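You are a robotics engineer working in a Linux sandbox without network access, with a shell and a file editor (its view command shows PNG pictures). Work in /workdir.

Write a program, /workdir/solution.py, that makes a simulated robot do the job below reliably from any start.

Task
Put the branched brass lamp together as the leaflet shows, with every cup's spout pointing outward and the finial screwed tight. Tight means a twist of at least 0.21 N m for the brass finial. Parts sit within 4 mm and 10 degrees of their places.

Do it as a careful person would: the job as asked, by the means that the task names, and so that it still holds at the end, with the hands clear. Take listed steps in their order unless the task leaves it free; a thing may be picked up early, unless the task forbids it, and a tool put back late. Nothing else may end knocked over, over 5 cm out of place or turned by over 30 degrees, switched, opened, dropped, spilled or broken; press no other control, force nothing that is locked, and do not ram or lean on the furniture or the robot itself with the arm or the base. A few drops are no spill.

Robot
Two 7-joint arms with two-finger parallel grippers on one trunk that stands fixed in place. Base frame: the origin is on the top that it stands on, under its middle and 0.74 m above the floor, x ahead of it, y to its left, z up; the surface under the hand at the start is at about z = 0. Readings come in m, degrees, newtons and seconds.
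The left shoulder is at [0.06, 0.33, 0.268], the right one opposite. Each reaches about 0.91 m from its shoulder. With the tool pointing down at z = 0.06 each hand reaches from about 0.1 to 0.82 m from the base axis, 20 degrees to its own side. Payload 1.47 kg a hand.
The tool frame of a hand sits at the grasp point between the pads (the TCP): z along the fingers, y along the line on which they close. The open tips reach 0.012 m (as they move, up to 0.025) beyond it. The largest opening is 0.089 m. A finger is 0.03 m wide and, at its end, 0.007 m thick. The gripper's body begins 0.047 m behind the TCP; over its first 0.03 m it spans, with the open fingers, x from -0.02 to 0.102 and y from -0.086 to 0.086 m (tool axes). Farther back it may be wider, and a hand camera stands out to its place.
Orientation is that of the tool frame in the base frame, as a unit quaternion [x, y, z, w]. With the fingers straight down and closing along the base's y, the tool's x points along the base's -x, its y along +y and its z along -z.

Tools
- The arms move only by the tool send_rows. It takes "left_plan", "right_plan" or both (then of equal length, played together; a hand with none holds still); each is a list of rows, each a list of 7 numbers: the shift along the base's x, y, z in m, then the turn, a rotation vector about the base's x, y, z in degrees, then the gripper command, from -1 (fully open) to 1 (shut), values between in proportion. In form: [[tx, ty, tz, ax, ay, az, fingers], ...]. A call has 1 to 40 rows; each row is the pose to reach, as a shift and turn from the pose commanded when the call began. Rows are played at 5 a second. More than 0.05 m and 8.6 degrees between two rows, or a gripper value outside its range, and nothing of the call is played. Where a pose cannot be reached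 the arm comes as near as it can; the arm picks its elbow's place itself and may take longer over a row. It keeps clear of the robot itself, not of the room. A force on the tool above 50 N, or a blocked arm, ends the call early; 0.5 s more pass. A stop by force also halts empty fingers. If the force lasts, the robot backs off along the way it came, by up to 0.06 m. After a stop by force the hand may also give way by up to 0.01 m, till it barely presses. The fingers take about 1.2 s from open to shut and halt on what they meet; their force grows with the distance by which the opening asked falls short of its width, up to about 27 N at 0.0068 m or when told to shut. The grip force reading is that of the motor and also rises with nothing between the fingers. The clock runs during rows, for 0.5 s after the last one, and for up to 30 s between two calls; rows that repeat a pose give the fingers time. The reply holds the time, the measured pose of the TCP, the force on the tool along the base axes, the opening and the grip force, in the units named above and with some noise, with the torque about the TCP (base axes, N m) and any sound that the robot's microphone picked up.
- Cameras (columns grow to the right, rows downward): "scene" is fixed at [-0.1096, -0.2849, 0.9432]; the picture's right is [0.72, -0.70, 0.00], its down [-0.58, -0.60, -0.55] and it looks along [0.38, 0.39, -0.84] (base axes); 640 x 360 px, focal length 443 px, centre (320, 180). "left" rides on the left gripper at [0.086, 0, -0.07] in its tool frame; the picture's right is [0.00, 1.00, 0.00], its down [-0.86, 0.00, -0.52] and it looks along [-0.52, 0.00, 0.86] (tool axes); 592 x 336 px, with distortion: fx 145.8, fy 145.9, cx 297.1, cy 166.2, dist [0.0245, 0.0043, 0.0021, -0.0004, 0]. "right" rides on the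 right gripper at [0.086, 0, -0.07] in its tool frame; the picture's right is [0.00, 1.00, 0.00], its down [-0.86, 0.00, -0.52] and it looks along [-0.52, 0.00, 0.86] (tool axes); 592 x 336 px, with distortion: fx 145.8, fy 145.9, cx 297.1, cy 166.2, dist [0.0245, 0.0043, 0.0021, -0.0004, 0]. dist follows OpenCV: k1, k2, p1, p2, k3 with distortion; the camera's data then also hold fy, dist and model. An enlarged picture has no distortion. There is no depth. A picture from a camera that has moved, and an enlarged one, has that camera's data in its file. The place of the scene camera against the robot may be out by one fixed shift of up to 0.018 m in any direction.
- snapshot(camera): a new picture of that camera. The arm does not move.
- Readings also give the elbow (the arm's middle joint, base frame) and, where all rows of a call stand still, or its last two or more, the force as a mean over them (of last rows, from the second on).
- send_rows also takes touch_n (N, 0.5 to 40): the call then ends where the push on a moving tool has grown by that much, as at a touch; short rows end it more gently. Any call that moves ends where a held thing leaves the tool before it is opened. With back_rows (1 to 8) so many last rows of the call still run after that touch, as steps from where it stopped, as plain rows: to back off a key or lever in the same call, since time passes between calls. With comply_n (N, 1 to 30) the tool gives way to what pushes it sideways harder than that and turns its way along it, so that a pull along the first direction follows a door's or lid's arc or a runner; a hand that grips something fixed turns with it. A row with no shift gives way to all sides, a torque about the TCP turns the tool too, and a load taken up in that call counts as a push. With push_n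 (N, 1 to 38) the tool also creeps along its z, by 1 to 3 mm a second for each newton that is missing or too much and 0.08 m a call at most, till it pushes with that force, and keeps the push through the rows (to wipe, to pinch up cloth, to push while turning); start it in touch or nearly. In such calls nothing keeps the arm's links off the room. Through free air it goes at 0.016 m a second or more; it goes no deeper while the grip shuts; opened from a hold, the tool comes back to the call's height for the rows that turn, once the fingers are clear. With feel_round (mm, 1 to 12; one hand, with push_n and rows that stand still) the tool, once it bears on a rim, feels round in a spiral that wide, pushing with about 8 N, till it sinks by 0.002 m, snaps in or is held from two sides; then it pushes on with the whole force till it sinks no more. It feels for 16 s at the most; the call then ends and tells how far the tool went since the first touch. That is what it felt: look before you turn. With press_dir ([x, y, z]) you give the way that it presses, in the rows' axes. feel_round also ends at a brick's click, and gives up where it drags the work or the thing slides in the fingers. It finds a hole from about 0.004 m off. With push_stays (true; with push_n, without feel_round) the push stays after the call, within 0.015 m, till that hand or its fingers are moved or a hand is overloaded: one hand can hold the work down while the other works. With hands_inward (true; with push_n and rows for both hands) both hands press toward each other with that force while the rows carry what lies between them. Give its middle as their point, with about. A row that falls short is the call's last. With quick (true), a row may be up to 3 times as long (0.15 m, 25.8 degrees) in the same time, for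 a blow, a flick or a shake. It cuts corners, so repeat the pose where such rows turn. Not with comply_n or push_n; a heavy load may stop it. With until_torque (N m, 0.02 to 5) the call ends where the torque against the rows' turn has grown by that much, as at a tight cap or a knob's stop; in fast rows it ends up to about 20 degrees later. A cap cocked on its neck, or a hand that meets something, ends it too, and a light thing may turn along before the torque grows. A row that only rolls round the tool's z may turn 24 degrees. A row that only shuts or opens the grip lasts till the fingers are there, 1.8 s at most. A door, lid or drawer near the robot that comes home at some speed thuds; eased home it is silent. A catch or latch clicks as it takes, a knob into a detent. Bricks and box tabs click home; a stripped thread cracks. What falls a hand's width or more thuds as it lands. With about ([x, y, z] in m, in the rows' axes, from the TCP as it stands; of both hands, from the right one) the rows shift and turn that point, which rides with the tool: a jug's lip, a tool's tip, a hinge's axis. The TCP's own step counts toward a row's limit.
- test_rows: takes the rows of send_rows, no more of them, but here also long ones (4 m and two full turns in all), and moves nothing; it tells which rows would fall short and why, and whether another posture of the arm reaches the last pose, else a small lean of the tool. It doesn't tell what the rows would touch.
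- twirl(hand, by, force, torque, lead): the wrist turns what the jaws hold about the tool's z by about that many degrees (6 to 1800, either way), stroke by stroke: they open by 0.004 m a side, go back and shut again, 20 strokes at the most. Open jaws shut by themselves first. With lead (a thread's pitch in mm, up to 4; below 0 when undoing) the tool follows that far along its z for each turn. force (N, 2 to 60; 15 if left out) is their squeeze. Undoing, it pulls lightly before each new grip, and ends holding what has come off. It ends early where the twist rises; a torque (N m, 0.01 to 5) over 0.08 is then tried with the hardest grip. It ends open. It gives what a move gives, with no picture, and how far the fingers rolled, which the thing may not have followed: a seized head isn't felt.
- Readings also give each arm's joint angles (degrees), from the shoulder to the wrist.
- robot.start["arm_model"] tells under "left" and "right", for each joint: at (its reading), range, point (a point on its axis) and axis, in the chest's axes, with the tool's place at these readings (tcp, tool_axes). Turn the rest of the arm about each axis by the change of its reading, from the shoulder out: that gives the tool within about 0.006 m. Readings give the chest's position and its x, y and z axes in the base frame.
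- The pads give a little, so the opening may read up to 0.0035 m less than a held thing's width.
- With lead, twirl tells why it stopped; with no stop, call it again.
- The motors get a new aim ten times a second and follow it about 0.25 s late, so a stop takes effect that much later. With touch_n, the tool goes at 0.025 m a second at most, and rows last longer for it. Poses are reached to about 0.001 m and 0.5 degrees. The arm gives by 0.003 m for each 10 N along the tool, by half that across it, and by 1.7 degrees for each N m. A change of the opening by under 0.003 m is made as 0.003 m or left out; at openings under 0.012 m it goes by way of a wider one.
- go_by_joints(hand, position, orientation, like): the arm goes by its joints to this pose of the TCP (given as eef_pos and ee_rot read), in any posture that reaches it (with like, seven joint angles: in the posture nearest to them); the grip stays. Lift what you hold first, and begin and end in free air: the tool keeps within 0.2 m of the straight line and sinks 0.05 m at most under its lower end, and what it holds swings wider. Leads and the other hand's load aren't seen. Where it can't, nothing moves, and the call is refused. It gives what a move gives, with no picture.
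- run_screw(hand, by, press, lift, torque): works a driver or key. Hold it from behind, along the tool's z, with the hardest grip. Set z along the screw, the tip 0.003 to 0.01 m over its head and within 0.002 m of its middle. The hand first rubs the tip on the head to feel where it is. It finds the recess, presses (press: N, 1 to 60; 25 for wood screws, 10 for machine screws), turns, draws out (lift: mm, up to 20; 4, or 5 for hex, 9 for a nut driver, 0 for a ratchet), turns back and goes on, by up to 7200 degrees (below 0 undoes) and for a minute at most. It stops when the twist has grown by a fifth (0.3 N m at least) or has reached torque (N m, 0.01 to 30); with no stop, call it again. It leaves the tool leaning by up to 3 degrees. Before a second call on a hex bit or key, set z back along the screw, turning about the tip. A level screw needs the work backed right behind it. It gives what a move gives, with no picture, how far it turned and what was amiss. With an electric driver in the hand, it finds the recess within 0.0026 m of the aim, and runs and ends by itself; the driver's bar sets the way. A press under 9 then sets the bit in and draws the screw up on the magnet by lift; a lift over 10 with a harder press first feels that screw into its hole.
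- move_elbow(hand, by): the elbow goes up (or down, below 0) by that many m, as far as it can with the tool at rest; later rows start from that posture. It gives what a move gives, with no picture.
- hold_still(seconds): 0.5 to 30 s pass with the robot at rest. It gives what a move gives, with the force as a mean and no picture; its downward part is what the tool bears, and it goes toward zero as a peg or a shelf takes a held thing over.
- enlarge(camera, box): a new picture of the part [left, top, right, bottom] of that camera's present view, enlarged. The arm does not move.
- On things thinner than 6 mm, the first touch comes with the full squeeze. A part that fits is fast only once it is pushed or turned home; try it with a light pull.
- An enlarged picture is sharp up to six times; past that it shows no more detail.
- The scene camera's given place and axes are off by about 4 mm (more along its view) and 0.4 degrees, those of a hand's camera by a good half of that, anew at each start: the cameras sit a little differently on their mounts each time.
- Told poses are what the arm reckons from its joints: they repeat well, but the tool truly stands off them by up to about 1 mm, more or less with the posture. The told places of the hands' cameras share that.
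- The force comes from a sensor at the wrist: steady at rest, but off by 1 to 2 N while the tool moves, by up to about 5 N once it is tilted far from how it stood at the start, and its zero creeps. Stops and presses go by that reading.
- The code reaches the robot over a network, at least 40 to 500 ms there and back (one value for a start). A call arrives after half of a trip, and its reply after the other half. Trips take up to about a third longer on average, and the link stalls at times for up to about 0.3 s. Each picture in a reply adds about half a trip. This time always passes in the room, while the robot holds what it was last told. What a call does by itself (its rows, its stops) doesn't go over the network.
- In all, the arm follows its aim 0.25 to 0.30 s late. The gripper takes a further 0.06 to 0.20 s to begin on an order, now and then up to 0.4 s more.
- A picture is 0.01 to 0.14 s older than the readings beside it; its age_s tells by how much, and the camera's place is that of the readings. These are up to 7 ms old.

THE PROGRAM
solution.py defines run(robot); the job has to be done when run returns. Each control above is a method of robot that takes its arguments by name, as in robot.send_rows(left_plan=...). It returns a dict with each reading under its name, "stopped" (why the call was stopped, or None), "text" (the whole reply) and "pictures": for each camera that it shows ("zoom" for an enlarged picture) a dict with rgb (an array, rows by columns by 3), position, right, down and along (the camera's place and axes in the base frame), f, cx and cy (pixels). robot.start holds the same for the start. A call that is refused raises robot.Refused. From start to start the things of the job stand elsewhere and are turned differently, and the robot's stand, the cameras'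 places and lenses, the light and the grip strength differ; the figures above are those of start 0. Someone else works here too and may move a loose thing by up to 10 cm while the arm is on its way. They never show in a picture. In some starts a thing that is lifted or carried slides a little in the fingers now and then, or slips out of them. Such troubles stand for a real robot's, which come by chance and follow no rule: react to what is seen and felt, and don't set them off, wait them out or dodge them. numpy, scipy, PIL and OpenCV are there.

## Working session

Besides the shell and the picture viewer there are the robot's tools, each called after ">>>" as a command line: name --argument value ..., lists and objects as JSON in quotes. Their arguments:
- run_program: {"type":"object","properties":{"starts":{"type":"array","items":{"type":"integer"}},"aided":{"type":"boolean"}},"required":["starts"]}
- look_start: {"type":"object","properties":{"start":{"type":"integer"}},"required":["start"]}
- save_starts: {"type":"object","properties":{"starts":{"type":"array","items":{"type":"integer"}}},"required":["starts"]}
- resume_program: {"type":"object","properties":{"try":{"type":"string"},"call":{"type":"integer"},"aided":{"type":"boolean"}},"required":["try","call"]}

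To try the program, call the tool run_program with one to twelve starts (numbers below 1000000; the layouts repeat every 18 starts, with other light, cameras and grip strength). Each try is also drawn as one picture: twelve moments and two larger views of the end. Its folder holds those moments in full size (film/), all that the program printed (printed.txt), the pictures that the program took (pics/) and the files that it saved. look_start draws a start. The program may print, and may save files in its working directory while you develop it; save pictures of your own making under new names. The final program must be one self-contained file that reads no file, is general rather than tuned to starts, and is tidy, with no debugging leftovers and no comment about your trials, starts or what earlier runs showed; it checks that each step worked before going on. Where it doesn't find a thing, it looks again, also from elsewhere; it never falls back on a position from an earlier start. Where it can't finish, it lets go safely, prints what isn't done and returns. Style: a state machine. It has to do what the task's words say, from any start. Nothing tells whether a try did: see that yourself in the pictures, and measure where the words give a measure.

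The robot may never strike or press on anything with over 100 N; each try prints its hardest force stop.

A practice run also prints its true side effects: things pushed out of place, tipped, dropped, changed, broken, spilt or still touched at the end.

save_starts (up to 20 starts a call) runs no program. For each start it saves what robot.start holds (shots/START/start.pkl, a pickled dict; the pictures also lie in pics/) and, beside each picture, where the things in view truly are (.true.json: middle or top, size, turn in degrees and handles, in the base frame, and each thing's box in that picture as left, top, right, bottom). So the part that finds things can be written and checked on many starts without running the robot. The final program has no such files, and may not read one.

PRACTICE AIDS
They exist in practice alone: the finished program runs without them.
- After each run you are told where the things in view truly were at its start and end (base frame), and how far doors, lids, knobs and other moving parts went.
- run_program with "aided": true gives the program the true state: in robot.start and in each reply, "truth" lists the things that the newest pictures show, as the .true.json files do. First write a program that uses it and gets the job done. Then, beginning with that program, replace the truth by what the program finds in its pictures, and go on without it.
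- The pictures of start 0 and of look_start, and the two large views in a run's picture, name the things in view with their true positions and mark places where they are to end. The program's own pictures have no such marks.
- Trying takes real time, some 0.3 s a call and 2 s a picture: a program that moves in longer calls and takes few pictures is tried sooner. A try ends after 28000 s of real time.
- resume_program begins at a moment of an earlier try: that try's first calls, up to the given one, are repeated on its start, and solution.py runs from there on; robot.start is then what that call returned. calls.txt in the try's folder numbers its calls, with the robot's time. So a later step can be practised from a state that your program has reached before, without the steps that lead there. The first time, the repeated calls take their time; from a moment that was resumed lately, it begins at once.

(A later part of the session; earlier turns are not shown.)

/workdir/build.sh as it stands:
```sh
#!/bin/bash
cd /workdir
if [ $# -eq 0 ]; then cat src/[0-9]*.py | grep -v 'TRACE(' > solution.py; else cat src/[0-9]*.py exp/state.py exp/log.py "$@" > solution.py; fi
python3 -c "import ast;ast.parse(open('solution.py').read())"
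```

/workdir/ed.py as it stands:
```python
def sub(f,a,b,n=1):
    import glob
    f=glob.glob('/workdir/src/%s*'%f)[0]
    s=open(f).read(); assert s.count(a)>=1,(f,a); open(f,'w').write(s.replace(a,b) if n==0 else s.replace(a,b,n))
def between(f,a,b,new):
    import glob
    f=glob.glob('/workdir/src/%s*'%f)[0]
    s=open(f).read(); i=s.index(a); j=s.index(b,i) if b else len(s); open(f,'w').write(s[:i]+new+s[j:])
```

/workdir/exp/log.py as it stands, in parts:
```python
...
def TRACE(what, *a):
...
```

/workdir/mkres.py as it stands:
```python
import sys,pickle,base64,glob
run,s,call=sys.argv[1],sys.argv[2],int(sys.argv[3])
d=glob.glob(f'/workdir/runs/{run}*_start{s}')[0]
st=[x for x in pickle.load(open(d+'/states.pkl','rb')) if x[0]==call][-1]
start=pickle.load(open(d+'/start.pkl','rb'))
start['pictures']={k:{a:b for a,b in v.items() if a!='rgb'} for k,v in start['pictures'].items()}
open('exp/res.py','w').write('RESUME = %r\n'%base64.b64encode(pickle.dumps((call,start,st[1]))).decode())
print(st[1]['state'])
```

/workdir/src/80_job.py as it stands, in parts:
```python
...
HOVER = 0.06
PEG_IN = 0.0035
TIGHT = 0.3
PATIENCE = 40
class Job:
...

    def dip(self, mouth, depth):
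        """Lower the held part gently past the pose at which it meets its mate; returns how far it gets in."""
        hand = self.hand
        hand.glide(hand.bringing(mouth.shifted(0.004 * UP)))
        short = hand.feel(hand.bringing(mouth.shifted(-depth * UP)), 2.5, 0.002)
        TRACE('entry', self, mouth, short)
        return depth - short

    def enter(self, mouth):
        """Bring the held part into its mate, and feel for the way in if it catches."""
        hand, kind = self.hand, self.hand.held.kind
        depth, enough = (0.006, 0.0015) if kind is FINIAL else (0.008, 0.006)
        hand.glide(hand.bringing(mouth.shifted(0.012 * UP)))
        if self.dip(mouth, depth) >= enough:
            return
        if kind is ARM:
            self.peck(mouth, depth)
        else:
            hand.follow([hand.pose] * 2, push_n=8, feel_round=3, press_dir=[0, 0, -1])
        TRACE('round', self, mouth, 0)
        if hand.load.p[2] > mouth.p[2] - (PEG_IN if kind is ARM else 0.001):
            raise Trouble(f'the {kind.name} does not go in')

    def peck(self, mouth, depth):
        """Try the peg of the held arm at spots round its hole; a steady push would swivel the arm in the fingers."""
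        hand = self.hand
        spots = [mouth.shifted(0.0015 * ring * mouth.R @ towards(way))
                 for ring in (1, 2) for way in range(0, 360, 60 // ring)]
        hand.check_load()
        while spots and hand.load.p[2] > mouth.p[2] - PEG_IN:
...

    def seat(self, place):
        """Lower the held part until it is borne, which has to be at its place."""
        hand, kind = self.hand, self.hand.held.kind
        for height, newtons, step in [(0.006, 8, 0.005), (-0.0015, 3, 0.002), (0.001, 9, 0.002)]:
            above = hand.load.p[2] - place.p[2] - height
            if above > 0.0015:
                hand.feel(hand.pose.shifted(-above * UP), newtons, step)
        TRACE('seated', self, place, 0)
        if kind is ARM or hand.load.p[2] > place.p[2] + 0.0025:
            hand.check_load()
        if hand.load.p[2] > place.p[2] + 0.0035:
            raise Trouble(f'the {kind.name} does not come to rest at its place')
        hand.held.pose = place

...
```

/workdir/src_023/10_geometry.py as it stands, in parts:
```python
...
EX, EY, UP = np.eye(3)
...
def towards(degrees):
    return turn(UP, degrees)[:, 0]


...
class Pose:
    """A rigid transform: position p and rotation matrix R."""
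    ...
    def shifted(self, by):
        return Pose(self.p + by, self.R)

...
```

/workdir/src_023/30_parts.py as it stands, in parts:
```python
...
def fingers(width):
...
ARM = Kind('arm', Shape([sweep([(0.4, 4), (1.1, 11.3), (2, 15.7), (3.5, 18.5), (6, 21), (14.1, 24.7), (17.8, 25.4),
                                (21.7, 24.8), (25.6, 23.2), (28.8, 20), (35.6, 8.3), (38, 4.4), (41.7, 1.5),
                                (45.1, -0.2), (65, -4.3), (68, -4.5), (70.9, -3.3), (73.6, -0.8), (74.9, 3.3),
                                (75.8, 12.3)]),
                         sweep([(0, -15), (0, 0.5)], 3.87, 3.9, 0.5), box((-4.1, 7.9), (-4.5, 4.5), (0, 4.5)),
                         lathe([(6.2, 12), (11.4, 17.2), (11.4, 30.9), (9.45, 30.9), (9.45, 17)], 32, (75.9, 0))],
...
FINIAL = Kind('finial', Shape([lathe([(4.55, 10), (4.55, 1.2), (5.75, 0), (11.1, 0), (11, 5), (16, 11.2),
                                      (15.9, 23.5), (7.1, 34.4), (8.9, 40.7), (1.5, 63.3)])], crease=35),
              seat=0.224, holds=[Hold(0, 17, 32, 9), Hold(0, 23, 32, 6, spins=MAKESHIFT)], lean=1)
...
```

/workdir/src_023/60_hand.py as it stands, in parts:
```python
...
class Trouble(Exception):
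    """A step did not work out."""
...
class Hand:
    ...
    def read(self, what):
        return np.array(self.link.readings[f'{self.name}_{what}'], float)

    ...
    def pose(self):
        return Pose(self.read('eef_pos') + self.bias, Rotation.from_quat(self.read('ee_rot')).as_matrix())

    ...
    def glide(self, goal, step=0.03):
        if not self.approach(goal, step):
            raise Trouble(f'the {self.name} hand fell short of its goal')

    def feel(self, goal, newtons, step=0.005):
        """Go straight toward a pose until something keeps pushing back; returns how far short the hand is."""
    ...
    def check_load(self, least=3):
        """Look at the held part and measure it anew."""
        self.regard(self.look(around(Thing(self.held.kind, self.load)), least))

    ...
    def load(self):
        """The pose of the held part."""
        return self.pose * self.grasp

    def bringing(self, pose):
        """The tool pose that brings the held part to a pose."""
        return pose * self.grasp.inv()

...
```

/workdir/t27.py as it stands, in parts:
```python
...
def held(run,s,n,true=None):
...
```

```bash
cd /workdir && cp -r src src_024; for s in 45 50; do echo == $s; grep -E '^ *[0-9]+\.[0-9] #' runs/024_start$s/log.txt | grep -v ' find ' | grep -B14 -A14 'PRINT' | cut -c1-200 | head -32; done
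```

```text
== 45
 862.8 #638    regard ring 110 found 0.95 n 171 grip [ 7.1 -0.2 22.1] moved [-0.1 -0.   0.1] [-0.  -0.1  0.1] w 41.0
 862.8 #638    fit tip of the rod [109, 110] found 0.81 n 178 [328.3  70.9 220.3] moved [-1.3 -0.5 -0.2] [ 0. -0.  0.]
 867.6 #641    call send_rows {'touch_n': 2.5} [331.8  69.3 264.1] F [-0.5, 0.5, -0.6] M [-0.09, -0.12, 0.03] w 0.0407 | row 5: TOUCH 
 868.9 #642    call send_rows {'touch_n': 2.5} [331.6  69.2 263.1] F [-0.5, 0.7, -0.7] M [-0.12, -0.11, 0.05] w 0.0407 | row 3: TOUCH 
 870.0 #643    call send_rows {'touch_n': 2.5} [331.8  69.1 262.4] F [-0.4, 0.7, -0.7] M [-0.11, -0.1, 0.04] w 0.0407 | row 2: TOUCH 
 870.0 #643    entry off [ 0.  -0.3 -3.3] [-0.   0.1  0.1] short 4.7 F [-0.4  0.7 -0.7] M [-0.11 -0.1   0.04]
 877.4 #644    call send_rows {'push_n': 8, 'feel_round': 3, 'press_dir': [0, 0, -1]} [330.2  69.7 255.1] F [-0.5, 0.7, 0.0] M [-0.11, -0.08, 0.06] w 0.0399 | row 2: it sank and bears again, or is hel
 877.4 #644    round off [ -0.9   0.1 -10.7] [-0.5 -1.2  0.2] short 0.0 F [-0.5  0.7  0. ] M [-0.11 -0.08  0.06]
 878.6 #645    call send_rows {'touch_n': 8} [330.1  70.1 254. ] F [0.5, 0.3, -3.2] M [-0.16, -0.15, 0.07] w 0.0399 | row 3: TOUCH 
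 879.8 #646    call send_rows {'touch_n': 8} [330.1  70.1 253.6] F [-0.3, 1.1, -1.7] M [-0.15, -0.17, 0.06] w 0.0399 | row 3: TOUCH 
 880.9 #647    call send_rows {'touch_n': 3} [330.2  70.1 253.8] F [-0.8, 1.2, 0.3] M [-0.13, -0.16, 0.05] w 0.0399 | row 2: TOUCH 
 882.3 #648    call send_rows {'touch_n': 9} [330.2  70.1 253.7] F [-0.9, 1.1, 0.8] M [-0.13, -0.14, 0.06] w 0.0399 | row 3: TOUCH 
 882.3 #648    seated off [-1.   0.4 53.9] [-0.6 -1.1  0.3] short 0.0 F [-0.9  1.1  0.8] M [-0.13 -0.14  0.06]
 882.3 #649    regard ring 111 found 0.91 n 176 grip [ 5.9  0.1 21.6] moved [-1.2  0.3 -0.5] [  7.8 -16.5   6.7] w 39.9
 882.3 #649 PRINT thread: the ring does not come to rest at its place
 882.3 #649 STATE recover left ring 16 cpu 0.4 
 884.4 #650    call hold_still {'seconds': 1} [330.3  70.1 253.9] F [-0.8, 1.0, 1.0] M [-0.13, -0.14, 0.05] w 0.0399 |  
 887.7 #657    regard ring 112 found 0.97 n 177 grip [ 6.3  0.3 21.2] moved [ 0.4  0.2 -0.4] [0.1 0.4 0. ] w 39.9
 887.7 #657 STATE carry left ring 16 cpu 0.2 
 892.0 #659 STATE thread left ring 16 cpu 0.2 price 0.4 lean 14 az -37 q [ 41.  -6.  -0. 127.   6.  73.   2.]
 893.3 #662    regard ring 113 found 0.93 n 176 grip [ 6.3  0.1 21.4] moved [-0.  -0.2  0.3] [-0.  -0.1 -0.3] w 39.9
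 895.4 #665    regard ring 114 found 0.96 n 178 grip [ 6.2  0.2 21.5] moved [-0.1  0.1  0.1] [ 0.1 -0.4  0.2] w 39.9
 895.4 #665    fit tip of the rod [113, 114] found 0.82 n 153 [328.3  71.2 219.6] moved [ 0.   0.2 -0.9] [-0.  0. -0.]
 900.3 #668    call send_rows {'touch_n': 2.5} [327.3  73.4 262.1] F [-0.7, 0.7, 0.2] M [-0.04, -0.03, 0.02] w 0.0399 | row 6: TOUCH 
 901.6 #669    call send_rows {'touch_n': 2.5} [326.9  73.6 261.8] F [-0.8, 0.9, -0.1] M [-0.07, -0.01, 0.01] w 0.0399 | row 3: TOUCH 
 901.6 #669    entry off [-0.6  0.4 -3.5] [-0.1 -0.2 -0.2] short 4.5 F [-0.8  0.9 -0.1] M [-0.07 -0.01  0.01]
 907.8 #670    call send_rows {'push_n': 8, 'feel_round': 3, 'press_dir': [0, 0, -1]} [325.9  74.2 197.5] F [-0.4, 0.6, 1.0] M [-0.05, -0.01, 0.03] w 0.0399 | row 2: it sank and bears again, or is hel
 907.8 #670    round off [ -1.5   0.9 -67.8] [-0.3 -0.4 -0.1] short 0.0 F [-0.4  0.6  1. ] M [-0.05 -0.01  0.03]
 907.8 #670    seated off [-1.5  0.9 -1.8] [-0.3 -0.4 -0.1] short 0.0 F [-0.4  0.6  1. ] M [-0.05 -0.01  0.03]
--
1282.0 #859    fit arm [140, 141, 136] found 0.96 n 139 [326.  134.3 115. ] moved [ 1.9 -0.6 -1.8] [ 0.7 -0.1 -0.2]
1282.0 #859    fit arm [140, 136, 141] found 0.94 n 139 [271.5  39.5 115.1] moved [-0.2 -1.  -1.5] [0.5 0.1 0.9]
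== 50
 220.4 #185    seated off [-0.3 -0.2  1.8] [ 0.3  0.  -0. ] short 0.0 F [ 0.  -0.2 -1.9] M [ 0.03 -0.03 -0.01]
 220.4 #185 STATE let_go left slim stem 3 cpu 0.2 
 223.4 #188    fit slim stem [24] found 0.96 n 135 [267.2  -4.  140.2] moved [ 0.1 -0.4  0.2] [-0.1  0.   1.1]
 223.4 #188 STATE choose left slim stem 4 cpu 0.1 
 223.4 #188 STATE pick left arm 4 cpu 0.5 price 0.3 lean 12 az -100 q [ 35.  14.  -1. 131. -11.  47. -57.] at [369.5 134.3  17.6] tilt 8 hold 0
 232.5 #193    fit arm [25] found 0.89 n 186 [371.3 138.8  17.9] moved [1.8 4.5 0.3] [-2.9  0.1  1.3]
 232.5 #193    fit tray [25] found 0.79 n 117 [295.4 321.9  12.4] moved [-1.5  2.6 -0.2] [-0.1 -0.1 -0.5]
 240.2 #198    regard arm 26 found 0.91 n 182 grip [ 2.1 -0.5 25.3] moved [ 2.3 -0.5  9.5] [ 6.9  3.1 -0.1] w 22.8
 240.2 #198 STATE carry left arm 4 cpu 0.6 
 244.8 #200 STATE plug left arm 4 cpu 0.1 price 0.1 lean 13 az -61 q [ 43.   5.   0. 121.   3.  68. -18.]
 244.8 #202    fit foot [27] found 0.99 n 93 [267.3  -2.8 117.8] moved [ 0.1  0.8 -0.2] [ 0. -0.  0.]
 246.8 #205    regard arm 28 found 0.93 n 188 grip [ 1.8 -0.2 26.4] moved [-0.3  0.4  1.1] [-5.6 -0.1  0.4] w 22.5
 246.8 #205    fit hub [28] found 0.99 n 212 [265.7  -2.8  98.3] moved [-0.3  0.1 -1.4] [-0.  -0.1 -0.1]
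 248.8 #206    call send_rows {} [352.   40.9 185.8] F [-0.6, 0.2, 0.2] M [-0.03, -0.09, 0.0] w 0.0 | row 3: the held thing left the tool {'heard': 'thud'}
 248.8 #206 PRINT plug: the arm slipped
 248.8 #206 STATE recover left arm 4 cpu 0.3 
 250.4 #207    call hold_still {'seconds': 1} [352.   40.9 185.8] F [-0.5, 0.1, 0.1] M [-0.01, -0.08, -0.01] w 0.0 |  
 255.2 #209 STATE survey left arm 4 cpu 0.0 
 296.8 #293    fit cup [31, 30, 32] found 0.93 n 401 [275.1 279.3  21.3] moved [ 0.  -0.1  0. ] [-0.  -0.  -0.1]
 296.8 #293    fit cup [31, 30, 32] found 0.92 n 399 [275.2 279.3  21.2] moved [ 0.1 -0.1  0. ] [-0.   0.  -0.1]
 296.8 #293    fit cup [31, 30, 32] found 0.92 n 398 [275.1 279.4  21.3] moved [-0. -0.  0.] [0.  0.  0.2]
 296.8 #293    fit cup [31, 30, 32] found 0.80 n 395 [271.8 283.4  21.1] moved [-3.2  4.  -0.1] [ 0.1 -0.  68.7]
 296.8 #293    fit cup [31, 30, 32] found 0.79 n 385 [269.8 284.   21.2] moved [-5.3  4.5 -0. ] [ 0.1  0.  97. ]
 296.8 #293    fit cup [31, 30, 32] found 0.78 n 387 [268.7 283.6  21.1] moved [-6.4  4.2 -0.1] [  0.1   0.1 113.7]
 296.8 #293    fit cup [31, 30, 32] found 0.79 n 397 [266.5 279.6  21.1] moved [-8.6  0.2 -0.1] [  0.1   0.1 178.9]
 296.8 #293    fit cup [31, 30, 32] found 0.80 n 393 [266.3 278.4  21.1] moved [-8.7 -1.1 -0.1] [  -0.1   -0.1 -165.6]
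 296.8 #293    fit cup [31, 30, 32] found 0.79 n 393 [266.7 277.1  21.2] moved [-8.4 -2.3 -0.1] [  -0.1   -0.1 -150.4]
 296.8 #293    fit cup [31, 30, 32] found 0.77 n 385 [269.2 275.1  21.1] moved [-5.9 -4.3 -0.1] [  -0.1   -0.1 -105.9]
 296.8 #293    fit cup [31, 30, 32] found 0.79 n 381 [271.  274.8  21.2] moved [-4.1 -4.7 -0. ] [ -0.1  -0.1 -83. ]
--
1350.2 #1022    fit arm [165, 161, 166] found 0.91 n 168 [267.2  58.2 116. ] moved [-0.9  0.3 -0.5] [0.  0.7 0.7]
1350.2 #1022    fit arm [165, 161, 166] found 0.95 n 142 [214.1  27.7 116.9] moved [0.8 0.2 0.1] [ 0.2  0.1 -0.1]
```

View /workdir/runs/024_start50/film.png

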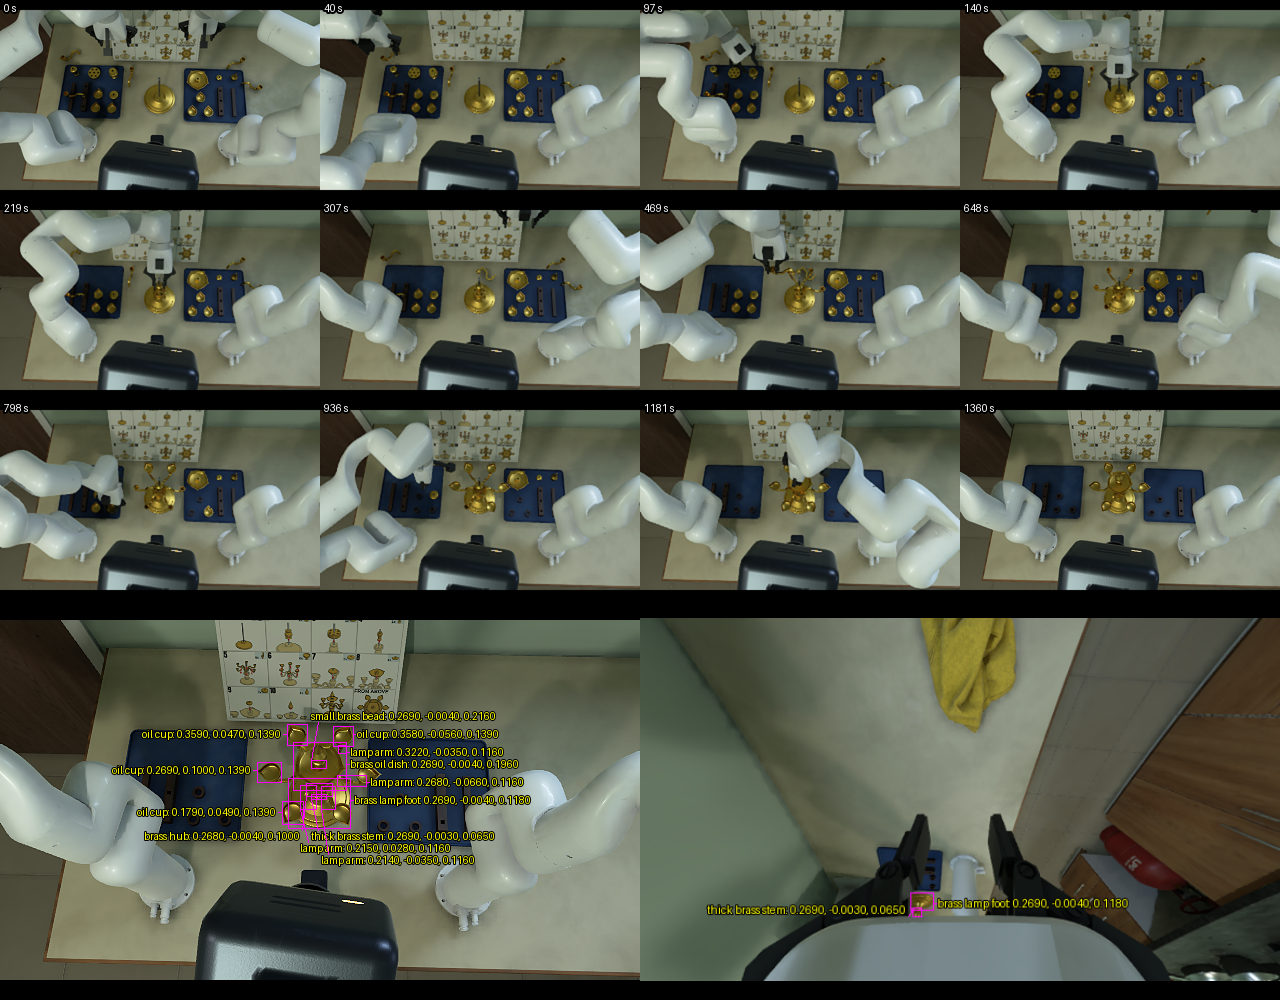

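```bash
cd /workdir && python3 - <<'E'
exec(open('ed.py').read())
between('80', '    def dip(self, mouth, depth):', '    def seat(self, place):', '''    def enter(self, mouth):
        """Lower the held part past the pose at which it meets its mate; if it catches, try spots round about.

        The touches are light, since a steady push would swivel the part in the fingers.
        """
        hand, kind = self.hand, self.hand.held.kind
        depth, enough = {FINIAL: (0.006, 0.0015), ARM: (0.008, 0.0035)}.get(kind, (0.008, 0.0045))
        hand.glide(hand.bringing(mouth.shifted(0.012 * UP)))
        for shift in SEARCH:
            spot = mouth * Pose(shift)
            hand.glide(hand.bringing(spot.shifted(0.004 * UP)))
            short = hand.feel(hand.bringing(spot.shifted(-depth * UP)), 2.5, 0.002)
            TRACE('entry', self, mouth, short)
            if short > 0.002 and kind is not FINIAL:
                hand.check_load()
            if hand.load.p[2] < mouth.p[2] - enough:
                return
            hand.glide(hand.pose.shifted(0.004 * UP))
        raise Trouble(f'the {kind.name} does not go in')

''')
sub('80', '''PEG_IN = 0.0035
''', '''SEARCH = [0.0015 * ring * towards(way) for ring, step in [(0, 360), (1, 60), (2, 30)] for way in range(0, 360, step)]
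''')
E
awk 'length>120' src/*.py; grep -E 'STATE thread left ring' runs/024_start45/log.txt; for f in runs/02[34]*/log.txt; do grep -H -B30 feel_round $f | grep -E 'STATE (plug|thread)' | tail -2 | cut -c1-90; done
```

```text
 858.6 #632 STATE thread left ring 16 cpu 0.1 price 0.3 lean 30 az -15 q [ 37.   7.  -0. 113.  10.  89.  19.]
 892.0 #659 STATE thread left ring 16 cpu 0.2 price 0.4 lean 14 az -37 q [ 41.  -6.  -0. 127.   6.  73.   2.]
runs/023_start37/log.txt- 795.0 #597 STATE thread right ring 16 cpu 0.1 price 0.2 lean 21 
runs/023_start38/log.txt- 865.1 #702 STATE plug right cup 15 cpu 0.4 price 0.1 lean 2 az 1
runs/023_start38/log.txt- 921.4 #735 STATE thread left ring 16 cpu 0.2 price 0.3 lean 20 a
runs/023_start40/log.txt-1009.6 #824 STATE thread left ring 16 cpu 0.2 price 0.3 lean 30 a
runs/023_start42/log.txt- 862.4 #737 STATE thread left ring 16 cpu 0.1 price 0.3 lean 30 a
runs/023_start46/log.txt- 123.0 #113 STATE thread left thick stem 1 cpu 0.2 price 1.1 lean
runs/023_start47/log.txt-1129.9 #928 STATE thread right dish 17 cpu 0.2 price 0.1 lean 11 
runs/023_start47/log.txt-1170.0 #960 STATE thread right bead 18 cpu 0.1 price 0.0 lean -1 
runs/023_start48/log.txt-1150.0 #1026 STATE thread left ring 16 cpu 0.1 price 0.3 lean 30 
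runs/023_start48/log.txt-1205.7 #1060 STATE thread right dish 17 cpu 0.2 price 0.1 lean -0
runs/023_start52/log.txt-1032.3 #733 STATE thread left ring 16 cpu 0.2 price 0.3 lean 30 a
runs/024_start36/log.txt- 872.6 #682 STATE plug left cup 15 cpu 0.2 price 1.7 lean 23 az 7
runs/024_start39/log.txt- 574.0 #487 STATE plug right cup 10 cpu 0.1 price 0.1 lean 7 az 1
runs/024_start41/log.txt- 789.0 #637 STATE plug right cup 15 cpu 1.1 price 0.3 lean 22 az 
runs/024_start41/log.txt- 836.2 #670 STATE thread left ring 16 cpu 0.1 price 0.3 lean 31 a
runs/024_start43/log.txt-1002.5 #703 STATE thread right dish 17 cpu 0.2 price 0.1 lean 0 a
runs/024_start43/log.txt-1042.7 #734 STATE thread right bead 18 cpu 0.1 price 0.0 lean -0 
runs/024_start44/log.txt- 852.6 #673 STATE thread right dish 17 cpu 0.2 price 0.1 lean 0 a
runs/024_start44/log.txt- 889.6 #704 STATE thread right bead 18 cpu 0.1 price 0.0 lean -0 
runs/024_start45/log.txt- 858.6 #632 STATE thread left ring 16 cpu 0.1 price 0.3 lean 30 a
runs/024_start45/log.txt- 892.0 #659 STATE thread left ring 16 cpu 0.2 price 0.4 lean 14 a
runs/024_start51/log.txt-1045.5 #837 STATE thread left ring 16 cpu 0.1 price 0.3 lean 31 a
runs/024_start56/log.txt- 808.5 #736 STATE thread left ring 16 cpu 0.1 price 0.3 lean 30 a
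```

```bash
cd /workdir && python3 mkres.py 024 45 632 && ./build.sh exp/res.py exp/e0.py
```

```text
thread
```

>>> resume_program --try "024_start45" --call 632

```text
start 45: the program ran to its end; ended at 1275 s after 227 calls; force stops 0; side effects: none; picture: runs/025_start45/film.png
truly, at the start (base frame, m): brass lamp foot middle [0.327, 0.071, 0.118], turned -74.0 degrees; thick brass stem middle [0.435, 0.241, 0.029], turned -93.0 degrees; brass hub middle [0.443, 0.336, 0.014], turned -93.0 degrees; slim brass stem middle [0.448, 0.426, 0.034], turned -93.0 degrees; wide brass ring middle [0.329, 0.239, 0.011], turned -93.0 degrees; brass oil dish middle [0.426, -0.142, 0.016], turned -90.0 degrees; small brass bead middle [0.442, -0.247, 0.012], turned -90.0 degrees; lamp arm middle [0.205, -0.246, 0.018], turned -95.0 degrees; oil cup middle [0.265, -0.188, 0.02], turned 0.0 degrees; lamp arm middle [0.291, -0.361, 0.028], turned -167.0 degrees; oil cup middle [0.265, -0.115, 0.02], turned 0.0 degrees; lamp arm middle [0.4, -0.415, 0.018], turned 13.0 degrees; oil cup middle [0.332, -0.153, 0.02], turned 0.0 degrees; lamp arm middle [0.274, 0.417, 0.034], turned 87.0 degrees; oil cup middle [0.264, 0.316, 0.02], turned -3.0 degrees; lamp arm middle [0.2, 0.475, 0.019], turned 161.0 degrees
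truly, at the end (base frame, m): brass lamp foot middle [0.327, 0.071, 0.118], turned -74.0 degrees; thick brass stem middle [0.328, 0.071, 0.065], turned -2.0 degrees; brass hub middle [0.327, 0.071, 0.1], turned -29.0 degrees; slim brass stem middle [0.328, 0.071, 0.14], turned -91.0 degrees; wide brass ring middle [0.327, 0.071, 0.177], turned -153.0 degrees; brass oil dish middle [0.328, 0.071, 0.196], turned -96.0 degrees; small brass bead middle [0.328, 0.071, 0.216], turned -90.0 degrees; oil cup middle [0.236, 0.122, 0.139], turned 150.0 degrees; lamp arm middle [0.273, 0.039, 0.116], turned -149.0 degrees; oil cup middle [0.416, 0.125, 0.139], turned 33.0 degrees; lamp arm middle [0.272, 0.102, 0.116], turned 151.0 degrees; oil cup middle [0.325, 0.175, 0.139], turned 89.0 degrees; lamp arm middle [0.38, 0.103, 0.116], turned 31.0 degrees; oil cup middle [0.237, 0.018, 0.139], turned -150.0 degrees; lamp arm middle [0.325, 0.134, 0.116], turned 91.0 degrees; oil cup middle [0.417, 0.02, 0.139], turned -32.0 degrees
The lamp is put together and its finial is tight.
```

```bash
cd /workdir && grep -E 'STATE|entry|seated|regard|twirl|PRINT|fit tip' runs/025_start45/log.txt | cut -c1-180 | head -70
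```

```text
 STATE thread left ring 16 cpu 0.3 price 0.3 lean 30 az -15 q [ 37.   7.  -0. 113.  10.  89.  19.]
 860.7 #635    regard ring 0 found 0.96 n 171 grip [ 7.2 -0.2 22. ] moved [-0.7 -0.   0.6] [ 0.2 -0.6  0.1] w 41.0
 862.8 #638    regard ring 1 found 0.96 n 171 grip [ 7.2 -0.1 22. ] moved [-0.  0.  0.] [ 0.1 -0.   0.1] w 41.0
 862.8 #638    fit tip of the rod [0, 1] found 0.80 n 178 [327.9  71.1 220.1] moved [-1.7 -0.4 -0.4] [ 0. -0.  0.]
 868.8 #642    entry off [ 0.1 -0.3 -2.6] [-0.4  0.   0.3] short 5.4 F [-0.4  0.6 -1. ] M [-0.1  -0.08  0.05]
 868.8 #643    regard ring 2 found 0.90 n 177 grip [ 7.1 -0.  22.1] moved [-0.2  0.1  0.1] [ 1.3 -6.2  0.8] w 40.7
 874.2 #647    entry off [ 1.3 -1.4 -2. ] [-0.  -0.1 -0.2] short 6.1 F [-0.2  0.6  0.2] M [-0.08 -0.03  0.03]
 874.2 #648    regard ring 3 found 0.91 n 179 grip [ 6.9 -0.1 22.3] moved [-0.1 -0.1  0.2] [ 0.6 -2.3  0.1] w 40.7
 879.7 #652    entry off [ 1.2 -0.2 -2.5] [-0.1  0.1  0.1] short 5.5 F [-0.3  0.6 -0.9] M [-0.11 -0.07  0.05]
 879.7 #653    regard ring 4 found 0.90 n 179 grip [ 7.6 -0.2 21.6] moved [ 0.7 -0.1 -0.8] [ 0.8 -5.5  0.5] w 40.3
 885.2 #657    entry off [ 0.4  1.  -2.5] [-0.   0.  -0.1] short 5.5 F [-0.1  0.1 -0.4] M [-0.08  0.    0.03]
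 885.2 #658    regard ring 5 found 0.97 n 181 grip [ 7.3  0.1 21.7] moved [-0.3  0.3  0.1] [ 0.7 -2.7  0.2] w 40.3
 890.9 #662    entry off [-0.9  1.2 -2.8] [-0.1 -0.1  0.2] short 5.2 F [-0.7 -1.  -0.1] M [-0.13 -0.03  0.02]
 890.9 #663    regard ring 6 found 0.95 n 183 grip [ 7.4  0.2 21.5] moved [ 0.1  0.1 -0.1] [ 0.4  0.2 -0.1] w 40.3
 895.7 #666    entry off [-1.4  0.2 -8. ] [0.  0.3 0.2] short -0.0 F [-0.2  0.4 -1.1] M [-0.06 -0.03  0.04]
 901.6 #669    seated off [-1.6 -0.2 -0.8] [0.  0.3 0.2] short 0.0 F [0.1 0.4 0. ] M [-0.11 -0.05  0.03]
 901.6 #669 STATE let_go left ring 16 cpu 0.5 
 904.8 #672 STATE choose left ring 17 cpu 0.1 
 904.8 #672 STATE pick right dish 17 cpu 2.4 price 1.0 lean 0 az 81 q [ 27.  10.  -0. 141.   0.  29. -54.] at [ 428.2 -139.8   16.2] tilt 0 hold 0
 937.1 #689    regard dish 9 found 0.97 n 123 grip [-0.7 -0.2 19.5] moved [-0.7 -0.2  1.1] [-0.1 -0.3  0.2] w 24.3
 937.1 #689 STATE carry right dish 17 cpu 0.4 
 942.6 #691 STATE thread right dish 17 cpu 0.2 price 0.1 lean 0 az 75 q [ 56.   3.  -0. 115.   0.  62. -19.]
 944.7 #696    regard dish 10 found 0.98 n 130 grip [-0.8  0.1 19.8] moved [-0.1  0.2  0.2] [-0.3  0.4 -0.2] w 24.3
 947.5 #701    regard dish 11 found 0.98 n 130 grip [-0.8  0.1 19.8] moved [-0.  0.  0.] [-0. -0. -0.] w 24.3
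 947.5 #701    fit tip of the rod [10, 11] found 0.89 n 94 [327.   70.5 219.5] moved [-0.9 -0.5 -1. ] [-0. -0. -0.]
 953.3 #704    entry off [ 0.2  0.7 -7.9] [-0.2  0.1  0. ] short 0.1 F [-0.5 -1.6 -1.8] M [ 0.17 -0.03 -0.02]
 958.6 #707    seated off [-0.5  0.1 -0.6] [-0.2  0.1  0. ] short 0.0 F [-0.7 -1.   0.2] M [ 0.12 -0.08 -0.01]
 958.6 #707 STATE let_go right dish 17 cpu 0.4 
 961.9 #711 STATE choose right dish 18 cpu 0.3 
 961.9 #711 STATE pick right bead 18 cpu 1.1 price 1.1 lean 0 az 45 q [ 12.   8.  -0. 146.  -0.  26. -33.] at [ 439.4 -249.1   12. ] tilt 0 hold 0
 979.6 #721    regard bead 14 found 1.00 n 165 grip [-0.1 -0.1 20.4] moved [-0.2 -0.1  0.8] [ 0.  -0.8  0. ] w 28.5
 979.6 #721 STATE carry right bead 18 cpu 0.3 
 984.9 #723 STATE thread right bead 18 cpu 0.1 price 0.0 lean -0 az 45 q [ 56.   2.   0. 114.  -0.  64.  11.]
 986.9 #726    regard bead 15 found 1.00 n 165 grip [-0.1 -0.1 20.6] moved [0.  0.  0.2] [ 0.   0.9 -0.1] w 28.5
 989.2 #729    regard bead 16 found 1.00 n 165 grip [-0.  -0.1 20.5] moved [ 0.1  0.  -0.1] [ 0.  -0.  -0.1] w 28.5
 989.2 #729    fit tip of the rod [15, 16] found 0.95 n 118 [326.4  70.8 219.2] moved [-0.6  0.2 -1.3] [-0.  0. -0.]
 994.6 #732    entry off [ 0.   0.1 -8.5] [ 0.1 -0.2  0. ] short -0.5 F [-0.6 -1.  -0.5] M [ 0.13 -0.06 -0.01]
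 997.8 #734    seated off [ 0.1  0.2 -1.1] [ 0.1 -0.2  0. ] short 0.0 F [-0.4 -0.5  0. ] M [ 0.06 -0.05  0.  ]
 997.8 #734 STATE let_go right bead 18 cpu 0.2 
1001.2 #737 STATE choose right bead 19 cpu 0.1 
1001.2 #737 STATE pick right finial 19 cpu 0.4 price 0.9 lean 0 az -30 q [  2.   6.   0. 147.   0.  27.  32.] at [ 441.4 -318.2   35.6] tilt 0 hold 0
1015.5 #746    regard finial 19 found 0.91 n 126 grip [-1.2 -0.1 17.3] moved [-1.1 -0.1  1.2] [-0.1 -1.1 -0. ] w 31.5
1015.5 #746 STATE carry right finial 19 cpu 0.3 
1021.4 #749 STATE thread right finial 19 cpu 0.1 price 0.0 lean -1 az 75 q [ 56.   1.  -0. 112.   0.  67. -19.]
1022.8 #752    regard finial 20 found 0.88 n 127 grip [-1.5 -0.1 17.6] moved [-0.2  0.   0.4] [0.  0.  0.1] w 31.5
1024.8 #755    regard finial 21 found 0.89 n 125 grip [-1.3 -0.1 17.4] moved [ 0.2 -0.1 -0.2] [ 0.1 -0.2 -0.1] w 31.5
1024.8 #755    fit tip of the rod [20, 21] found 0.98 n 56 [327.2  70.8 219.7] moved [ 0.8  0.  -0.8] [ 0. -0.  0.]
1031.1 #759    entry off [-0.5 -1.  -5.7] [-0.2 -0.3 -0. ] short 0.4 F [-0.1  0.  -2.4] M [ 0.02  0.02 -0.01]
1031.1 #759 STATE screw right finial 20 cpu 0.2 
1096.5 #760    call twirl {'hand': 'right', 'by': 1080, 'force': 20, 'torque': 0.3, 'lead': 1.25} [327.4  71.3 259.2] F [-0.3, -0.7, 0.2] M [0.09, -0.03, -0.02] w 0.0479 |  {'finge
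1096.5 #762 STATE screw right finial 20 cpu 0.1 
1162.0 #763    call twirl {'hand': 'right', 'by': 1080, 'force': 20, 'torque': 0.3, 'lead': 1.25} [327.2  71.9 255.5] F [-0.8, -0.4, -0.1] M [0.04, -0.1, -0.02] w 0.0479 |  {'finge
1162.0 #765 STATE screw right finial 20 cpu 0.1 
1198.2 #766    call twirl {'hand': 'right', 'by': 1080, 'force': 20, 'torque': 0.3, 'lead': 1.25} [327.4  71.  255. ] F [-0.7, -0.5, -0.2] M [0.05, -0.08, -0.03] w 0.0479 | the twi
1198.2 #768 STATE screw right finial 20 cpu 0.1 
1211.4 #769    call twirl {'hand': 'right', 'by': 1080, 'force': 20, 'torque': 0.3, 'lead': 1.25} [327.2  71.3 255. ] F [-0.5, -0.6, 0.2] M [0.06, -0.05, -0.02] w 0.0479 | the twis
1214.3 #772 STATE choose right finial 20 cpu 0.1 
1214.3 #772 STATE survey right finial 20 cpu 0.0 
1262.2 #856 STATE choose right finial 20 cpu 6.7 
1274.6 #859 PRINT The lamp is put together and its finial is tight.
```

```bash
cd /workdir && ./build.sh exp/e0.py
```

```text
(no output)
```

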